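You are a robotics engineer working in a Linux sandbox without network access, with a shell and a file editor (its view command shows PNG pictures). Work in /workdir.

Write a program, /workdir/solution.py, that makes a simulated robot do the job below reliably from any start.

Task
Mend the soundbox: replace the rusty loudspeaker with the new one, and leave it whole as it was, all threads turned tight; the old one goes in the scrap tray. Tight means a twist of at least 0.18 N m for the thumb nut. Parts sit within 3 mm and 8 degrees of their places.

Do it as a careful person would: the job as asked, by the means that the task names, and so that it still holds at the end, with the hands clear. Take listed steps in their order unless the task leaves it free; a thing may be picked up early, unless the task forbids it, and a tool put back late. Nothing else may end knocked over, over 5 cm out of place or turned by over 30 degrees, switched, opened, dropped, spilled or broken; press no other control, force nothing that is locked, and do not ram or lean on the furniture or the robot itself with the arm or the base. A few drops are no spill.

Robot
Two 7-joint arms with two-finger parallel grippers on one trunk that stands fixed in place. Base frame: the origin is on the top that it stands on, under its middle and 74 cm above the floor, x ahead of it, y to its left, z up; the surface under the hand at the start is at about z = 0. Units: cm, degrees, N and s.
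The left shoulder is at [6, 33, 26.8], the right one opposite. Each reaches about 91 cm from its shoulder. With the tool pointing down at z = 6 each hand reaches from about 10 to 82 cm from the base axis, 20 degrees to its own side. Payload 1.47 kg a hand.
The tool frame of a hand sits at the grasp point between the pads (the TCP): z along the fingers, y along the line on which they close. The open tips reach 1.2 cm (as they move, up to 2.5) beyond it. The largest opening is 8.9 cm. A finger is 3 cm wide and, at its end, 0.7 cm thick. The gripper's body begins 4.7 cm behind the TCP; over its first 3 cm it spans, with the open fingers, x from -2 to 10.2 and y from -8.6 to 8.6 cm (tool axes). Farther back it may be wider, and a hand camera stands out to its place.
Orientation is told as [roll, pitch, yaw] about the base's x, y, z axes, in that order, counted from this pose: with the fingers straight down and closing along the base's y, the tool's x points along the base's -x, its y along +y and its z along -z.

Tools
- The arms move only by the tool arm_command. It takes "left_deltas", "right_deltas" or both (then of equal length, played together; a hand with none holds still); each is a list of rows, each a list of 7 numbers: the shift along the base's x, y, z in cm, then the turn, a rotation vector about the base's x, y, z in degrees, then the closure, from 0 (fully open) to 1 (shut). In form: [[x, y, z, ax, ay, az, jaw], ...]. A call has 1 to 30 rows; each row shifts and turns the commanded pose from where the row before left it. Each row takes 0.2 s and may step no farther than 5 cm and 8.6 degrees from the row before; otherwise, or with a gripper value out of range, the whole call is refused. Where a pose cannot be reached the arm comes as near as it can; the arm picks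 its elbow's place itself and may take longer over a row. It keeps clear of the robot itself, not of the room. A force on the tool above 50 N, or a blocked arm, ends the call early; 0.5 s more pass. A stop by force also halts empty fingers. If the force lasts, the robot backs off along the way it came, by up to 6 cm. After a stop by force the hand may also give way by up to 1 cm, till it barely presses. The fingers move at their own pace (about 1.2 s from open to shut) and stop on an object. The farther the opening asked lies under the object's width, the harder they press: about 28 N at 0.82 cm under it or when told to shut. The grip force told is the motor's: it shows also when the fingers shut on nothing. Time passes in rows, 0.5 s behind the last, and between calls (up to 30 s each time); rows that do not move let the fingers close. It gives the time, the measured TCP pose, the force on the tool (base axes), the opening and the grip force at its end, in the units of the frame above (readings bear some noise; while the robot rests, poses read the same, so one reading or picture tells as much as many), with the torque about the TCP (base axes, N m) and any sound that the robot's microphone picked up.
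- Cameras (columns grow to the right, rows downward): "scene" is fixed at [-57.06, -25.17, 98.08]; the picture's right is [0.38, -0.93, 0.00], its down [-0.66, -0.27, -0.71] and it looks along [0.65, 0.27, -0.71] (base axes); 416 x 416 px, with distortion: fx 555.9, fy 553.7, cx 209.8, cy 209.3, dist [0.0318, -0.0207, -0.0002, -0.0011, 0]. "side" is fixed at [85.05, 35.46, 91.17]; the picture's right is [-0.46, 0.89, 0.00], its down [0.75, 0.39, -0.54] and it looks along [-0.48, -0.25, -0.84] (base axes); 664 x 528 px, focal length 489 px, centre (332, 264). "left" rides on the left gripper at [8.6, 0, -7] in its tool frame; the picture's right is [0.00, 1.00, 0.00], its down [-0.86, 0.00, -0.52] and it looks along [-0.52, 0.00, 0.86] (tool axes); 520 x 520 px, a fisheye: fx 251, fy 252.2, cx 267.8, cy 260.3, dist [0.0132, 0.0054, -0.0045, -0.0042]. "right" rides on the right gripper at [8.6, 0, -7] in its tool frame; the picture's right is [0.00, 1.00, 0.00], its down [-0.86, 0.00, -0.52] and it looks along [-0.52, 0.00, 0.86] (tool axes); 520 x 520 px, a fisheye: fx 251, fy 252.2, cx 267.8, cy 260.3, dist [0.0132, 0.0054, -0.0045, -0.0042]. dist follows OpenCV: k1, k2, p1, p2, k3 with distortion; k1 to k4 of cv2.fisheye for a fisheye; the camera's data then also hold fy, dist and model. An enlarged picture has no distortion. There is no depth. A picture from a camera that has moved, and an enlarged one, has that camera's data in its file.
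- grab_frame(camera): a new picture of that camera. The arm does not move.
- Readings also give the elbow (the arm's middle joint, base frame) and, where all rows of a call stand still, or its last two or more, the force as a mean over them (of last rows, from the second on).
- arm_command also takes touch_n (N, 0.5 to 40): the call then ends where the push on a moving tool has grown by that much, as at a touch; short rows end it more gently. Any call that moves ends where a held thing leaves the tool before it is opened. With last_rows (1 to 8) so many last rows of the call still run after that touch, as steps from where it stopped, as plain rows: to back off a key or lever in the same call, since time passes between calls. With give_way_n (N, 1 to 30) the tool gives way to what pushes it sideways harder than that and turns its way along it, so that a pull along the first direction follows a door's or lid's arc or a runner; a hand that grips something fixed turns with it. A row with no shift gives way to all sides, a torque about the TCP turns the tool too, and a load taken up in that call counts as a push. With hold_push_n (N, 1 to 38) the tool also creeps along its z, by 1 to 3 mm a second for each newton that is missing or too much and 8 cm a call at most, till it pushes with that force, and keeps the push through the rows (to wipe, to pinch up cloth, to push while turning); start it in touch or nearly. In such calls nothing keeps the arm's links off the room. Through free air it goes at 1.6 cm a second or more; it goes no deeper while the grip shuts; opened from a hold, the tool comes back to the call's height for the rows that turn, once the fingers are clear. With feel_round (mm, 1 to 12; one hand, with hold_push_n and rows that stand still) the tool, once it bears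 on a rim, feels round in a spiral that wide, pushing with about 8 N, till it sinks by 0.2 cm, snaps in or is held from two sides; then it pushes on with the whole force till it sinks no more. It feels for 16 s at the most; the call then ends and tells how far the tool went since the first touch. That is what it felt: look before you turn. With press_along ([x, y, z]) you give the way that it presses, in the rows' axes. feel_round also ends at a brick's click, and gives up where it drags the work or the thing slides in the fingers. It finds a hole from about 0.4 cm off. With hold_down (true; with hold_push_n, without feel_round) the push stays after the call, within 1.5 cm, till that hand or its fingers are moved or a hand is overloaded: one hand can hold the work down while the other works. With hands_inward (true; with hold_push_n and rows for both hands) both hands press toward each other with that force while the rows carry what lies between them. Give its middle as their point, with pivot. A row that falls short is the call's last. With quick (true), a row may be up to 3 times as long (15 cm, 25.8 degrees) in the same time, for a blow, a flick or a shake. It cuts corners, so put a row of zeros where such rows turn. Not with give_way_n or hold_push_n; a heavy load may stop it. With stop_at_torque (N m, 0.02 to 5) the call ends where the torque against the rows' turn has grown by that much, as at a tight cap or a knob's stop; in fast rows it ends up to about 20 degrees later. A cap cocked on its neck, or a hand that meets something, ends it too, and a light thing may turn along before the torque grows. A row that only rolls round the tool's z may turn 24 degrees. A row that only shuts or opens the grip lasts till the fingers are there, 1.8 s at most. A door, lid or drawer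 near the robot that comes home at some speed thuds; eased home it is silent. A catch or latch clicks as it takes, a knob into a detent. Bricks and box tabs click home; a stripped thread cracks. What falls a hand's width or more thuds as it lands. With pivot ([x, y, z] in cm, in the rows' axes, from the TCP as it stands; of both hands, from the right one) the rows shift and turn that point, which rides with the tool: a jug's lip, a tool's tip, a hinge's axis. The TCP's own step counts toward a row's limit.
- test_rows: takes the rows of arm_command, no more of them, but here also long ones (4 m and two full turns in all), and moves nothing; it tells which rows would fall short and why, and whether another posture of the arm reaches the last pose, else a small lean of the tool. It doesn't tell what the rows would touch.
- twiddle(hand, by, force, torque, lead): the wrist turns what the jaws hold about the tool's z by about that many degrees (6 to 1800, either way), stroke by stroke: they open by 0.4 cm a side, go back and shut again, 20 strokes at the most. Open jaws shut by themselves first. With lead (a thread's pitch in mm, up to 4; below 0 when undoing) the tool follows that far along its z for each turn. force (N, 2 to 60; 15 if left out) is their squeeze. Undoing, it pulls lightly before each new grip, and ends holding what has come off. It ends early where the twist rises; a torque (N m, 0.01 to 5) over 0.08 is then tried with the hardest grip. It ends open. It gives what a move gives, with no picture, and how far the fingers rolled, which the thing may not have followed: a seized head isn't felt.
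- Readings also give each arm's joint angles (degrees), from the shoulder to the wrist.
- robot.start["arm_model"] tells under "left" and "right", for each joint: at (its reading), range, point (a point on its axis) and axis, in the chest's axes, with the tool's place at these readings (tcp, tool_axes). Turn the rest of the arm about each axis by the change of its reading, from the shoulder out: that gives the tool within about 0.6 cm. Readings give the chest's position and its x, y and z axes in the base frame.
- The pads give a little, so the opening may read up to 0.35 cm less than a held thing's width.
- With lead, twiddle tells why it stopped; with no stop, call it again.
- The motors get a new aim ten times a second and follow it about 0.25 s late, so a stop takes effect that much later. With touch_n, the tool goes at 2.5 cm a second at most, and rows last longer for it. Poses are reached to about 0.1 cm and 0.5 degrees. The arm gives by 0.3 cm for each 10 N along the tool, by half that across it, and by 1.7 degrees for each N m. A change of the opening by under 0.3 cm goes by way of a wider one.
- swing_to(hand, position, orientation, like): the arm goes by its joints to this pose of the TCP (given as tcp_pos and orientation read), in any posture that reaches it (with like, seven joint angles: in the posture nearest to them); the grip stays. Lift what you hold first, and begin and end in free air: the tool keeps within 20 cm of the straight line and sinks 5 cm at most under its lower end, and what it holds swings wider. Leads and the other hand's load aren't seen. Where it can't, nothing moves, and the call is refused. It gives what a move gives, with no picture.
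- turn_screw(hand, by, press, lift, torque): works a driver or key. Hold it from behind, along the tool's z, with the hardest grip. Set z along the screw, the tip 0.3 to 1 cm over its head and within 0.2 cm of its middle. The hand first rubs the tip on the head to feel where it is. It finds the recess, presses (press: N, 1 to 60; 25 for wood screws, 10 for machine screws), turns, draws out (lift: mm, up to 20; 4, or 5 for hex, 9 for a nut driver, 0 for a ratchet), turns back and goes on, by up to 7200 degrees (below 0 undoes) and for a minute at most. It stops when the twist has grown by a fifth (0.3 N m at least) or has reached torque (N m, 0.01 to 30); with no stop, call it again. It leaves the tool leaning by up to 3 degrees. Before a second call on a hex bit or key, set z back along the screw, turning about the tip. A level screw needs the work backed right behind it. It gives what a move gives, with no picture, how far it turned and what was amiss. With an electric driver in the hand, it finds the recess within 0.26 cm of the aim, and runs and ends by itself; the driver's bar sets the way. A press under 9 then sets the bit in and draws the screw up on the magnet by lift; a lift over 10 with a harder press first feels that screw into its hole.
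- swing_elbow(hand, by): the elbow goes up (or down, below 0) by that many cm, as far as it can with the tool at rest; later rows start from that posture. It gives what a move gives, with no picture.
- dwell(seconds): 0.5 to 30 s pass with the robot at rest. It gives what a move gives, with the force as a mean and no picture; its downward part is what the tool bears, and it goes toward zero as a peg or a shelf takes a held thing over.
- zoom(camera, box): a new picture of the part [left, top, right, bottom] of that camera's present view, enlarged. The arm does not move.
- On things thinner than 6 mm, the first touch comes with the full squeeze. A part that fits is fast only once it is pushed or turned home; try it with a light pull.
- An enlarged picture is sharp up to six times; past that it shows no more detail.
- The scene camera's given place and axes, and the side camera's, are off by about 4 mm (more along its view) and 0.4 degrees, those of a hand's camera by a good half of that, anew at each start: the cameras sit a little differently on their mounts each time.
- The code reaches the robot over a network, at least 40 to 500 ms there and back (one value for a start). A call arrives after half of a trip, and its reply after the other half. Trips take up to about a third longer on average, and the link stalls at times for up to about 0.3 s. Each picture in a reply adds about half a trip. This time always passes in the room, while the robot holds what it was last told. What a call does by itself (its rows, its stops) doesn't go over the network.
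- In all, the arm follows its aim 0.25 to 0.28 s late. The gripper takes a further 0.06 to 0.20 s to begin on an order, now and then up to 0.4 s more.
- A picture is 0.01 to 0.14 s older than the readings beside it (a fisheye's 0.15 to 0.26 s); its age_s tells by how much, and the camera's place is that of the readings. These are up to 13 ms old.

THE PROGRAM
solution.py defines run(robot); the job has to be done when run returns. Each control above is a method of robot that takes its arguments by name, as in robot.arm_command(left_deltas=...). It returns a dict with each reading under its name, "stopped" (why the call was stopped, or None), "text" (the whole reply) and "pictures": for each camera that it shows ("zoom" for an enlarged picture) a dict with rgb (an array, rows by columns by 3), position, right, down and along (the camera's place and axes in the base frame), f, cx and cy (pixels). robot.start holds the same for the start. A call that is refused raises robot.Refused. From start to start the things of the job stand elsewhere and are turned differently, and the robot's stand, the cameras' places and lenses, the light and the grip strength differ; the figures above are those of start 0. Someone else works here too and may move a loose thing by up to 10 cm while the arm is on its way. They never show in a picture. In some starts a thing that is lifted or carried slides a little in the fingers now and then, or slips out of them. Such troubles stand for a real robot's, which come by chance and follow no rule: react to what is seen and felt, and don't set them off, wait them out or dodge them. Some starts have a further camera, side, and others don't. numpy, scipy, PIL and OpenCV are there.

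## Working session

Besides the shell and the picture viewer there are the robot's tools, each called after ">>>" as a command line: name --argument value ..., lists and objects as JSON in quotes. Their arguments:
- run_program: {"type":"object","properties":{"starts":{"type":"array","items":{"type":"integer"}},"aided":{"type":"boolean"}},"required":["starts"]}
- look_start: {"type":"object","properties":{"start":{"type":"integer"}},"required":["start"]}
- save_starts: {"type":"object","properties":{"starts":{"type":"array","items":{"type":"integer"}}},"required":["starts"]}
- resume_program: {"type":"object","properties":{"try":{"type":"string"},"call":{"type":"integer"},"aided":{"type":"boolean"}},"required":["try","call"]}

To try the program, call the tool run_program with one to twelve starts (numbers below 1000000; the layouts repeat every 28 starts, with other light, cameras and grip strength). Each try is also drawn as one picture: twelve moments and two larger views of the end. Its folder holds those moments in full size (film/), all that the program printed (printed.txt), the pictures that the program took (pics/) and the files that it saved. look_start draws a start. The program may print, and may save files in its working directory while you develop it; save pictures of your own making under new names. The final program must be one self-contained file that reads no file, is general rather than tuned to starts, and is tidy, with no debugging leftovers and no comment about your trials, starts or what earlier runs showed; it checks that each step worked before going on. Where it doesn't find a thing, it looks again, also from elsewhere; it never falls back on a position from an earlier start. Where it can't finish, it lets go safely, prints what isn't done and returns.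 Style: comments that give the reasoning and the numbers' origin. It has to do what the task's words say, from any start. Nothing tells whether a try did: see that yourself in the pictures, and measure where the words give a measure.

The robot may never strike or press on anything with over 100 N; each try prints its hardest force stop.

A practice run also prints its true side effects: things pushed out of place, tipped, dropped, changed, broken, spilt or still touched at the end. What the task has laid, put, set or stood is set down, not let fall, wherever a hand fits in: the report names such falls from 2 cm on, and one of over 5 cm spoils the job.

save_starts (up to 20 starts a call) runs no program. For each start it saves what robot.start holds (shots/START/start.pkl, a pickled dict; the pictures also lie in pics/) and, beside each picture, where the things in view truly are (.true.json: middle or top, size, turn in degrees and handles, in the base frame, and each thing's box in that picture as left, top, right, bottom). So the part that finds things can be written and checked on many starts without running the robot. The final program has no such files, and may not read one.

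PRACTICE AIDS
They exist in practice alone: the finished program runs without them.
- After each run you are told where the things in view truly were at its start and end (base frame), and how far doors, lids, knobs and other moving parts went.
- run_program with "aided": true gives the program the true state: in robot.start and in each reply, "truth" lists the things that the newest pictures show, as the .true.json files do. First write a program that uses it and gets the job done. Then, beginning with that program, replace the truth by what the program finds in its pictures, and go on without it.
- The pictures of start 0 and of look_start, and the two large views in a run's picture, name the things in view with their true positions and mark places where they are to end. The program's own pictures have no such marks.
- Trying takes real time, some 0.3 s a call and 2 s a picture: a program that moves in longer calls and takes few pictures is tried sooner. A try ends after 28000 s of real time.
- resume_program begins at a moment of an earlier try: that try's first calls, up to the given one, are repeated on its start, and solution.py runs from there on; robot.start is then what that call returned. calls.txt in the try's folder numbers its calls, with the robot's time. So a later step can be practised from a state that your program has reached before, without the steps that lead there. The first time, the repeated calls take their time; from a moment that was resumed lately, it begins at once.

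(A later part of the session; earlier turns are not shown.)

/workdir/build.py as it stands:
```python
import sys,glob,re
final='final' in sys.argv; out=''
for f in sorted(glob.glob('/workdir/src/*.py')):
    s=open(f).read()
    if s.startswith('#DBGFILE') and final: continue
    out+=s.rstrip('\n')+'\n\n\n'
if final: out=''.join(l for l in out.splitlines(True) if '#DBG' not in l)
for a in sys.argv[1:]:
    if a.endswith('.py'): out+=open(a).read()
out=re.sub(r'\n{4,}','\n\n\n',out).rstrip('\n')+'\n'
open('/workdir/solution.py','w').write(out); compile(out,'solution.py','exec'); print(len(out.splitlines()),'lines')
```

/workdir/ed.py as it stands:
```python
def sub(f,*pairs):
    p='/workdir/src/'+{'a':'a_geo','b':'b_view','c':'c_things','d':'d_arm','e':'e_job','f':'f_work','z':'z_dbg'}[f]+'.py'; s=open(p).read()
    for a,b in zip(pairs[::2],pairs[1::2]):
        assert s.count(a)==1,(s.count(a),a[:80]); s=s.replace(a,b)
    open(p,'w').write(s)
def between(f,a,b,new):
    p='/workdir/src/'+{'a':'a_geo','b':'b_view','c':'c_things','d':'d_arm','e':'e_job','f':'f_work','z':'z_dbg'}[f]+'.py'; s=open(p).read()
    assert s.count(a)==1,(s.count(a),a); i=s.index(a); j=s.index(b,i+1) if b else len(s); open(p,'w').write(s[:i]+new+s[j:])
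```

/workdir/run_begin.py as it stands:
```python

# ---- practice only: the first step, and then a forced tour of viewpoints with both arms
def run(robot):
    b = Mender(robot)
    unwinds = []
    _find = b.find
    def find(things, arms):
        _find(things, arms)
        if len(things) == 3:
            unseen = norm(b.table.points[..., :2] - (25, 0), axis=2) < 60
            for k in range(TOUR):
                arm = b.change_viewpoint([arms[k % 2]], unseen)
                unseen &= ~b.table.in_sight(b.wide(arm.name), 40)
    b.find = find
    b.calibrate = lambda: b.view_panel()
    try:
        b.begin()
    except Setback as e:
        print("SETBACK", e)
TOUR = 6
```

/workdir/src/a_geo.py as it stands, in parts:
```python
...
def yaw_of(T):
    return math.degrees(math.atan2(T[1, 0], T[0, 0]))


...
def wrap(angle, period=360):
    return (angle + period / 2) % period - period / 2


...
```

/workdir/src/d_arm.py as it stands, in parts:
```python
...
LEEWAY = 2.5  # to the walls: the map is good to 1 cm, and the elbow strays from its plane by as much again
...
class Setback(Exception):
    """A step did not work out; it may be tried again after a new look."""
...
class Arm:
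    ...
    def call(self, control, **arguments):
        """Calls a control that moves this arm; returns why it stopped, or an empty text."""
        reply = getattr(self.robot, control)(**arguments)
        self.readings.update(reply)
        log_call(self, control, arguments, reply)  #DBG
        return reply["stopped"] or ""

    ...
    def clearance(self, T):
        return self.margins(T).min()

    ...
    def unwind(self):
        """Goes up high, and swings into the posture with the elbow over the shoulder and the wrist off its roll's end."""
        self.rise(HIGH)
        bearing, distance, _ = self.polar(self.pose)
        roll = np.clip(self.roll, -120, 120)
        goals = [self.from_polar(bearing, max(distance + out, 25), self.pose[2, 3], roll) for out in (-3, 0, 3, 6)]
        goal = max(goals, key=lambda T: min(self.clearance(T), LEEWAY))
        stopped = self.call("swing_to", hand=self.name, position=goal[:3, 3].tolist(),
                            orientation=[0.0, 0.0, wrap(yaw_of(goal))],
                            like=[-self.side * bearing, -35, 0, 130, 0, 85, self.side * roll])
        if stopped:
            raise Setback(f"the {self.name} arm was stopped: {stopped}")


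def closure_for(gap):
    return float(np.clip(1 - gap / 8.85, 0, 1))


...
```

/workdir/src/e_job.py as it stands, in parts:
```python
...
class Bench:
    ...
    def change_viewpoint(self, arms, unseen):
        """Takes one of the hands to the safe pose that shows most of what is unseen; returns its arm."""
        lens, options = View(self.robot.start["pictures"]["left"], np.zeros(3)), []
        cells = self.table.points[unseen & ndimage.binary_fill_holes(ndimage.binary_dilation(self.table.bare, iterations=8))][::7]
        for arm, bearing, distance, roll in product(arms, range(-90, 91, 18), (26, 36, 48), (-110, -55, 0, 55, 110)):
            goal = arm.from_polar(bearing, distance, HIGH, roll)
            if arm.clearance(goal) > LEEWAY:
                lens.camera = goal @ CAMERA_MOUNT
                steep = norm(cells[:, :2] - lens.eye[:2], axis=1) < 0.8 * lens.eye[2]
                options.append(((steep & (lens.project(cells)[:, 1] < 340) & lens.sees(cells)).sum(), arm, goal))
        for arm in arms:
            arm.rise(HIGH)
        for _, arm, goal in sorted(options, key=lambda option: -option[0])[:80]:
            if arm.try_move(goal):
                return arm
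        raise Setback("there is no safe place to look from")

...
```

```bash
cd /workdir && cat > /tmp/e6.py <<'EOF'
import sys,re; sys.path.insert(0,'/workdir')
from ed import *
between('d','        goal = max(goals, key=lambda T','def closure_for','''        for goal in sorted(goals, key=lambda T: -min(self.clearance(T), LEEWAY))[:2]:
            try:
                stopped = self.call("swing_to", hand=self.name, position=goal[:3, 3].tolist(),
                                    orientation=[0.0, 0.0, wrap(yaw_of(goal))],
                                    like=[-self.side * bearing, -35, 0, 130, 0, 85, self.side * roll])
            except self.robot.Refused:
                continue
            if stopped:
                raise Setback(f"the {self.name} arm was stopped: {stopped}")
            return


''')
sub('e','''            if arm.clearance(goal) > LEEWAY:
''','''            # While both hands look round, each keeps to its side: arms that have crossed can't get past each other.
            if arm.clearance(goal) > LEEWAY and (len(arms) == 1 or arm.side * goal[1, 3] > -5):
''')
EOF
python3 /tmp/e6.py; sed -i 's/b.change_viewpoint(\[arms\[k % 2\]\], unseen)/b.change_viewpoint(arms, unseen)/; s/except Setback as e/except (Setback, robot.Refused) as e/; s/^TOUR = 6/TOUR = 8/' run_begin.py; python3 build.py run_begin.py
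```

```text
1712 lines
```

>>> run_program --starts '[188,20,180,5,18]' --aided true

```text
start 188: the program ran to its end; ended at 36 s after 26 calls; force stops 0; side effects: none; picture: runs/055_start188/film.png
truly, at the start (base frame, cm): speaker panel middle [15.4, -11.9, 4.5], turned -94.0 degrees; new loudspeaker middle [15.7, 19.6, 2.5], turned -169.0 degrees; rear cover middle [15.4, -11.9, 5.7], turned -94.0 degrees; thumb nut middle [15.8, -6.0, 8.0], turned -94.0 degrees; thumb nut middle [15.0, -17.8, 8.0], turned -94.0 degrees; pod scrap top [22.0, -47.4, 0.4], turned -60.0 degrees; leaflet middle [39.5, -3.7, 13.3], turned -84.0 degrees; scrap tray middle [22.0, -47.4, 1.5], turned -60.0 degrees
truly, at the end (base frame, cm): speaker panel middle [15.4, -11.9, 4.5], turned -94.0 degrees; new loudspeaker middle [15.7, 19.6, 2.5], turned -169.0 degrees; rear cover middle [15.4, -11.9, 5.7], turned -94.0 degrees; thumb nut middle [15.8, -6.0, 8.0], turned -94.0 degrees; thumb nut middle [15.0, -17.8, 8.0], turned -94.0 degrees; pod scrap top [22.0, -47.4, 0.4], turned -60.0 degrees; leaflet middle [39.5, -3.7, 13.3], turned -84.0 degrees; spares board middle [11.9, 12.6, 0.8], turned -104.0 degrees
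SETBACK row 22 steps farther than a row can; nothing moved

start 20: the program ran to its end; ended at 30 s after 25 calls; force stops 0; side effects: none; picture: runs/055_start20/film.png
truly, at the start (base frame, cm): speaker panel middle [15.4, -11.9, 4.5], turned -94.0 degrees; new loudspeaker middle [15.7, 19.6, 2.5], turned -169.0 degrees; rear cover middle [15.4, -11.9, 5.7], turned -94.0 degrees; thumb nut middle [15.8, -6.0, 8.0], turned -94.0 degrees; thumb nut middle [15.0, -17.8, 8.0], turned -94.0 degrees; pod scrap top [22.0, -47.4, 0.4], turned -60.0 degrees; leaflet middle [39.5, -3.7, 13.3], turned -84.0 degrees; scrap tray middle [22.0, -47.4, 1.5], turned -60.0 degrees; spares board middle [11.9, 12.6, 0.8], turned -104.0 degrees
truly, at the end (base frame, cm): speaker panel middle [15.4, -11.9, 4.5], turned -94.0 degrees; new loudspeaker middle [15.7, 19.6, 2.5], turned -169.0 degrees; rear cover middle [15.4, -11.9, 5.7], turned -94.0 degrees; thumb nut middle [15.8, -6.0, 8.0], turned -94.0 degrees; thumb nut middle [15.0, -17.8, 8.0], turned -94.0 degrees; pod scrap top [22.0, -47.4, 0.4], turned -60.0 degrees; leaflet middle [39.5, -3.7, 13.3], turned -84.0 degrees; scrap tray middle [22.0, -47.4, 1.5], turned -60.0 degrees
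SETBACK row 10 steps farther than a row can; nothing moved

start 180: the program ran to its end; ended at 44 s after 28 calls; force stops 0; side effects: none; picture: runs/055_start180/film.png
truly, at the start (base frame, cm): speaker panel middle [19.3, -13.2, 4.5], turned -54.0 degrees; new loudspeaker middle [25.6, 21.3, 2.8], turned -110.0 degrees; rear cover middle [19.3, -13.2, 5.7], turned -54.0 degrees; thumb nut middle [15.8, -8.4, 8.0], turned -54.0 degrees; thumb nut middle [22.8, -17.9, 8.0], turned -54.0 degrees; pod scrap top [25.1, -47.2, 0.4], turned -109.0 degrees; leaflet middle [50.9, -8.2, 13.3], turned -95.0 degrees; scrap tray middle [25.1, -47.2, 1.5], turned -109.0 degrees; spares board middle [22.0, 16.0, 0.8], turned -117.0 degrees
truly, at the end (base frame, cm): speaker panel middle [19.3, -13.2, 4.5], turned -54.0 degrees; new loudspeaker middle [25.6, 21.3, 2.8], turned -110.0 degrees; rear cover middle [19.3, -13.2, 5.7], turned -54.0 degrees; thumb nut middle [15.8, -8.4, 8.0], turned -54.0 degrees; thumb nut middle [22.8, -17.9, 8.0], turned -54.0 degrees; pod scrap top [25.1, -47.2, 0.4], turned -109.0 degrees; leaflet middle [50.9, -8.2, 13.3], turned -95.0 degrees; scrap tray middle [25.1, -47.2, 1.5], turned -109.0 degrees
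SETBACK row 13 steps farther than a row can; nothing moved

start 5: the program ran to its end; ended at 70 s after 44 calls; force stops 0; side effects: none; picture: runs/055_start5/film.png
truly, at the start (base frame, cm): speaker panel middle [24.7, 20.2, 4.5], turned -153.0 degrees; new loudspeaker middle [50.4, 26.2, 1.6], turned 65.0 degrees; rear cover middle [24.7, 20.2, 5.7], turned -153.0 degrees; thumb nut middle [29.9, 22.8, 8.0], turned -153.0 degrees; thumb nut middle [19.4, 17.5, 8.0], turned -153.0 degrees; pod scrap top [11.9, -9.7, 0.4], turned -134.0 degrees; leaflet middle [52.7, 2.9, 13.3], turned -129.0 degrees; spares board middle [46.1, 37.9, 0.8], turned -130.0 degrees; scrap tray middle [11.9, -9.7, 1.5], turned -134.0 degrees
truly, at the end (base frame, cm): speaker panel middle [24.7, 20.2, 4.5], turned -153.0 degrees; new loudspeaker middle [50.4, 26.2, 1.6], turned 65.0 degrees; rear cover middle [24.7, 20.2, 5.7], turned -153.0 degrees; thumb nut middle [29.9, 22.8, 8.0], turned -153.0 degrees; thumb nut middle [19.4, 17.5, 8.0], turned -153.0 degrees; pod scrap top [11.9, -9.7, 0.4], turned -134.0 degrees; scrap tray middle [11.9, -9.7, 1.5], turned -134.0 degrees; leaflet middle [52.7, 2.9, 13.3], turned -129.0 degrees; spares board middle [46.1, 37.9, 0.8], turned -130.0 degrees

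start 18: the program ran to its end; ended at 71 s after 45 calls; force stops 0; side effects: none; picture: runs/055_start18/film.png
truly, at the start (base frame, cm): speaker panel middle [16.0, -10.3, 4.5], turned -89.0 degrees; new loudspeaker middle [21.4, 15.6, 2.6], turned -91.0 degrees; rear cover middle [16.0, -10.3, 5.7], turned -89.0 degrees; thumb nut middle [15.9, -4.4, 8.0], turned -89.0 degrees; thumb nut middle [16.1, -16.2, 8.0], turned -89.0 degrees; pod scrap top [37.3, -35.2, 0.4], turned -109.0 degrees; leaflet middle [47.8, 6.0, 13.3], turned -96.0 degrees; scrap tray middle [37.3, -35.2, 1.5], turned -109.0 degrees
truly, at the end (base frame, cm): speaker panel middle [16.0, -10.3, 4.5], turned -89.0 degrees; new loudspeaker middle [21.4, 15.6, 2.6], turned -91.0 degrees; rear cover middle [16.0, -10.3, 5.7], turned -89.0 degrees; thumb nut middle [15.9, -4.4, 8.0], turned -89.0 degrees; thumb nut middle [16.1, -16.2, 8.0], turned -89.0 degrees; scrap tray middle [37.3, -35.2, 1.5], turned -109.0 degrees; leaflet middle [47.8, 6.0, 13.3], turned -96.0 degrees; spares board middle [20.1, 24.5, 0.8], turned -110.0 degrees
```

```bash
cd /workdir && wc -l src/*.py && ls runs | tail -8
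```

```text
  179 src/a_geo.py
  169 src/b_view.py
  182 src/c_things.py
  271 src/d_arm.py
  307 src/e_job.py
  538 src/f_work.py
   38 src/z_dbg.py
 1684 total
054_start20
054_start48
054_start68
055_start18
055_start180
055_start188
055_start20
055_start5
```

```bash
cd /workdir && cat src/d_arm.py
```

```text
# ---------------------------------------------------------------------------------------------------------------------
# The table and the arms
# ---------------------------------------------------------------------------------------------------------------------


HIGH = 39.0  # a TCP height that clears the leaflet (26.5) with a part in the hand
LEEWAY = 2.5  # to the walls: the map is good to 1 cm, and the elbow strays from its plane by as much again

# Bulges of a way (outward from the shoulder, upward, in roll) that take the hand round its arm's base or the mast.
STRAIGHT = (0, 0, 0)
DETOURS = list(product((0, 7, -5), (0, 8), (0, 80, -80)))


class Setback(Exception):
    """A step did not work out; it may be tried again after a new look."""


class Table:
    """A map, in cells of 1 cm, of where bare table was seen. The room is tight, so it also stands in for the walls."""

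    def __init__(self, free_points):
        x, y = np.meshgrid(np.arange(-30.0, 100), np.arange(-90.0, 90), indexing="ij")
        self.points = np.dstack([x, y, 0 * x])
        self.bare = np.zeros(x.shape, bool)
        self.free_points = np.array(free_points)
        self.bounds = ConvexHull(self.free_points).equations

    def in_sight(self, view, slant):
        steep = norm(self.points[..., :2] - view.eye[:2], axis=2) < view.eye[2] * math.tan(math.radians(slant))
        return steep & view.sees(self.points.reshape(-1, 3)).reshape(steep.shape)

    def add(self, view):
        bare = self.in_sight(view, 65) & view.shows("table", self.points)
        self.bare |= ndimage.binary_opening(ndimage.binary_closing(bare), np.ones((5, 5)))
        # Walls are flat, so none stands between two places that are free.
        self.bounds = ConvexHull(np.r_[self.points[self.bare][:, :2], self.free_points]).equations

    def room(self, xy):
        """How far a point is from the nearest place where a wall could be."""
        return -(self.bounds[:, :2] @ xy[:2] + self.bounds[:, 2]).max()

    def under(self, things, margin):
        return np.any([(abs(apply(inv(thing.pose), self.points)[..., :2]) < thing.size[:2] / 2 + margin).all(2) for thing in things], 0)

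    def hidden(self, things):
        """The large patches of the table ahead of the robot that none of the things accounts for, as the leaflet's."""
        sides = ConvexHull(self.points[self.bare][:, :2]).equations
        hidden = (self.points[..., :2] @ sides[:, :2].T + sides[:, 2] < 0).all(2) & (self.points[..., 0] > 16)
        hidden &= ~self.bare & ~self.under(things, 2)
        return hidden & ndimage.binary_dilation(ndimage.binary_opening(hidden, np.ones((11, 11))), iterations=6)

    def distance(self, cells):
        """A function that tells how far points in plan are from the nearest of the cells."""
        field = ndimage.distance_transform_edt(~cells)
        return lambda xy: ndimage.map_coordinates(field, np.moveaxis(xy[..., :2] - self.points[0, 0, :2], -1, 0), order=1)


class Arm:
    """One arm. Its hand's turn about the vertical is planned as a roll: 0 with the camera away from the shoulder."""

    def __init__(self, robot, readings, name):
        self.robot, self.readings, self.name = robot, readings, name
        self.side = 1 if name == "left" else -1
        self.shoulder = np.array(robot.start["arm_model"][name]["point"][0][:2])
        self.closure, self.other, self.table = 0.0, None, None
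        self.blocked = []  # the hand's places at which the arm has met something
        self.mount, self.focal_share = CAMERA_MOUNT, 1.0

    def call(self, control, **arguments):
        """Calls a control that moves this arm; returns why it stopped, or an empty text."""
        reply = getattr(self.robot, control)(**arguments)
        self.readings.update(reply)
        log_call(self, control, arguments, reply)  #DBG
        return reply["stopped"] or ""

    @property
    def gap(self):
        return self.readings[self.name + "_finger_gap"]

    @property
    def pose(self):
        T = pose(self.readings[self.name + "_tcp_pos"])
        T[:3, :3] = Rotation.from_euler("xyz", self.readings[self.name + "_orientation"], degrees=True).as_matrix()
        return T

    def polar(self, T):
        """A hand pose's bearing and distance from the shoulder, and its roll."""
        dx, dy = T[:2, 3] - self.shoulder
        bearing = math.degrees(math.atan2(dy, dx))
        return bearing, math.hypot(dx, dy), wrap(yaw_of(T) - bearing + 180)

    def from_polar(self, bearing, distance, z, roll):
        return pose([*(self.shoulder + distance * heading(bearing)), z], roll + bearing - 180)

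    @property
    def roll(self):
        """The present roll; the last joint tells which way round it is counted."""
        joint = self.side * self.readings[self.name + "_joint angles"][6]
        return joint + wrap(self.polar(self.pose)[2] - joint)

    @property
    def is_wound(self):
        """Passing close by the shoulder twists the upper arm, and from about 150 on the hand falls short of its aims."""
        return abs(self.readings[self.name + "_joint angles"][2]) > 100

    def elbow(self, T):
        """Where the raised elbow is, from the arm model's links (29.8 and 35.1, and 7.6 across the wrist)."""
        bearing, distance, _ = self.polar(T @ WRIST)
        out, up = distance - 7.6, (T @ WRIST)[2, 3] - 26.8
        span = math.hypot(out, up)
        opening = math.acos(np.clip((29.8 ** 2 + span ** 2 - 35.1 ** 2) / (2 * 29.8 * span), -1, 1))
        forward, rise = 29.8 * heading(math.degrees(math.atan2(up, out) + opening))
        return np.r_[self.shoulder + forward * heading(bearing), 26.8 + rise]

    def skeleton(self, T):
        """The camera's place, and then points along the hand and the forearm."""
        wrist = (T @ WRIST)[:3, 3]
        return np.r_[[(T @ CAMERA_MOUNT)[:3, 3]], np.linspace(T[:3, 3], wrist, 4), np.linspace(wrist, self.elbow(T), 5)]

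    def margins(self, T):
        """The room left to the walls, for the gripper's two sides, the camera, the wrist and the elbow taken as balls."""
        centres = [*apply(T, [(0, 5.5, 7), (0, -5.5, 7), CAMERA_MOUNT[:3, 3], WRIST[:3, 3]]), self.elbow(T)]
        return np.array([self.table.room(centre) for centre in centres]) - (4, 4, 4, 9.5, 12)

    def clearance(self, T):
        return self.margins(T).min()

    def way(self, goals, step, bulge):
        """Poses through the goals along straight lines, never past the roll's end. The first is bowed by bulge."""
        start, roll, poses = self.pose, self.roll, [self.pose]
        for goal in goals:
            goal_roll = self.polar(goal)[2]
            leans = [six_of(T @ pose(yaw=-yaw_of(T)))[3:] for T in (start, goal)]

            def between(share):
                out, up, extra_roll = np.multiply(bulge, math.sin(math.pi * share))
                T = pose(start[:3, 3] + share * (goal[:3, 3] - start[:3, 3]))
                T[:3, 3] += [*(out * heading(self.polar(T)[0])), up]
                rolled = np.clip(roll + share * (goal_roll - roll) + extra_roll, min(-120, roll, goal_roll), max(120, roll, goal_roll))
                turned = pose(yaw=rolled + self.polar(T)[0] - 180)
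                return nudge([*T[:3, 3], *(leans[0] + share * (leans[1] - leans[0]))]) @ turned

            shares = np.linspace(0, 1, 25)
            steps = differences([between(share) for share in shares])
            effort = np.maximum(norm(steps[:, :3], axis=1) / step, norm(steps[:, 3:], axis=1) / 7.5) + 1e-6
            effort = np.r_[0, np.cumsum(effort)]
            marks = np.linspace(0, effort[-1], math.ceil(effort[-1]) + 1)[1:]
            poses += [between(share) for share in np.interp(marks, effort, shares)]
            start, roll, bulge = goal, goal_roll, STRAIGHT
        return poses

    def can(self, goals, bulge=STRAIGHT, slack=0.5):
        """Whether a way is open. The robot's own test knows neither the room nor the cameras."""
        way, theirs = self.way(goals, 4, bulge), self.other.skeleton(self.other.pose)
        # The elbow swings back as the hand passes the shoulder, so a way may come nearer to a wall than its ends do.
        ends = np.minimum(np.min([self.margins(T) for T in (way[0], *goals)], 0), LEEWAY)
        if (np.min([self.margins(T) for T in way], 0) < ends - slack).any():
            log("   cannot", self.name, "walls", r2(ends), r2(np.min([self.margins(T) for T in way], 0)))  #DBG
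            return False
        # Each camera keeps 12 from the other arm, and the hand 5 from where it was blocked; what is nearer may only part.
        cameras = [norm(np.r_[mine - theirs[0], theirs - mine[0]], axis=1).min() - 12 for mine in map(self.skeleton, way)]
        for gaps in (cameras, *([norm(T[:3, 3] - place) - 5 for T in way] for place in self.blocked)):
            if min(gaps) < min(0, gaps[0] - 0.5):
                log("   cannot", self.name, "cameras", r2([gaps[0], min(gaps)]))  #DBG
                return False
        rows = differences(way)
        batch = math.ceil(len(rows) / 30)
        merged = [[*part[:, :3].sum(0), *total_turn(part[:, 3:]), self.closure]
                  for part in np.split(rows, range(batch, len(rows), batch))]
        reply = self.robot.test_rows(**{self.name + "_deltas": np.array(merged).tolist()})
        log_test(self, goals, reply)  #DBG
        return "every row is in reach" in reply["text"]

    def play(self, rows, **options):
        """Runs rows. Returns whether the touch asked for ended them; any other stop is a setback."""
        rows = np.c_[rows, np.full(len(rows), self.closure)]
        for first in range(0, len(rows), 30):
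            stopped = self.call("arm_command", **{self.name + "_deltas": rows[first:first + 30].tolist()}, **options)
            if "as much as was asked" in stopped:
                return True
            if blocked := re.search(r"row (\d+).*something outside", stopped):
                # A blocked arm stays leaning on what it has met, so it takes back its last rows.
                self.blocked.append(self.pose[:3, 3])
                back = rows[:first + int(blocked[1])][::-1][:3] * [-1, -1, -1, -1, -1, -1, 1]
                self.call("arm_command", **{self.name + "_deltas": back.tolist()})
            if stopped:
                raise Setback(f"the {self.name} arm was stopped: {stopped}")
        return False

    def move(self, *goals, step=3.0, bulge=STRAIGHT, **options):
        # A still row at the end lets the arm come to rest before a picture is taken.
        touched = self.play(np.r_[differences(self.way(goals, step, bulge)), np.zeros((1, 6))], **options)
        if not touched and norm(self.pose[:3, 3] - goals[-1][:3, 3]) > 1.0:
            raise Setback(f"the {self.name} arm fell short of its aim")
        return touched

    def try_move(self, goal):
        """Goes to a pose high over the table, if need be in a bow round the shoulder. Returns whether a way was open."""
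        for bulge in (STRAIGHT, (8, 0, 0), (16, 0, 0)):
            if self.can([goal], bulge):
                self.move(goal, bulge=bulge)
                return True
        return False

    def rise(self, z, **options):
        """Goes straight up to a height, if it is lower."""
        by = z - self.pose[2, 3]
        count = math.ceil(by / 2.5)
        return by > 0.3 and self.play([[0, 0, by / count, 0, 0, 0]] * count, **options)

    def settle(self, goal, within):
        """The joints move in jumps of up to 1 mm at the hand, so small corrections are repeated till one lands well."""
        self.move(goal, step=0.5)
        for _ in range(8):
            error = differences([self.pose, goal])[0]
            if norm(error[:2]) + abs(math.radians(error[5])) * STUD_X / 2 < within:
                return
            self.play([error * 0.7])

    def feel_round(self):
        """Presses lightly, and feels for a hole within 3 mm. The hand's height tells afterwards whether it sank."""
        self.call("arm_command", **{self.name + "_deltas": [[0] * 6 + [self.closure]] * 3}, hold_push_n=4, feel_round=3)

    def spread(self, gap):
        """Opens the fingers to a gap; 0 grips with the full force."""
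        self.closure = closure_for(gap)
        self.play(np.zeros((1, 6)))

    def unwind(self):
        """Goes up high, and swings into the posture with the elbow over the shoulder and the wrist off its roll's end."""
        self.rise(HIGH)
        bearing, distance, _ = self.polar(self.pose)
        roll = np.clip(self.roll, -120, 120)
        goals = [self.from_polar(bearing, max(distance + out, 25), self.pose[2, 3], roll) for out in (-3, 0, 3, 6)]
        for goal in sorted(goals, key=lambda T: -min(self.clearance(T), LEEWAY))[:2]:
            try:
                stopped = self.call("swing_to", hand=self.name, position=goal[:3, 3].tolist(),
                                    orientation=[0.0, 0.0, wrap(yaw_of(goal))],
                                    like=[-self.side * bearing, -35, 0, 130, 0, 85, self.side * roll])
            except self.robot.Refused:
                continue
            if stopped:
                raise Setback(f"the {self.name} arm was stopped: {stopped}")
            return


def closure_for(gap):
    return float(np.clip(1 - gap / 8.85, 0, 1))


def differences(poses):
    """The shifts and turns, in the base's axes, from each pose to the next."""
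    poses = np.array(poses)
    turns = Rotation.from_matrix(poses[1:, :3, :3] @ poses[:-1, :3, :3].transpose(0, 2, 1))
    return np.c_[np.diff(poses[:, :3, 3], axis=0), turns.as_rotvec(degrees=True)]


def total_turn(turns):
    total = np.eye(4)
    for turn in turns:
        total = nudge([0, 0, 0, *turn]) @ total
    return six_of(total)[3:]


def raised(T, by):
    return pose((0, 0, by)) @ T


def at_height(T, z):
    return raised(T, z - T[2, 3])
```

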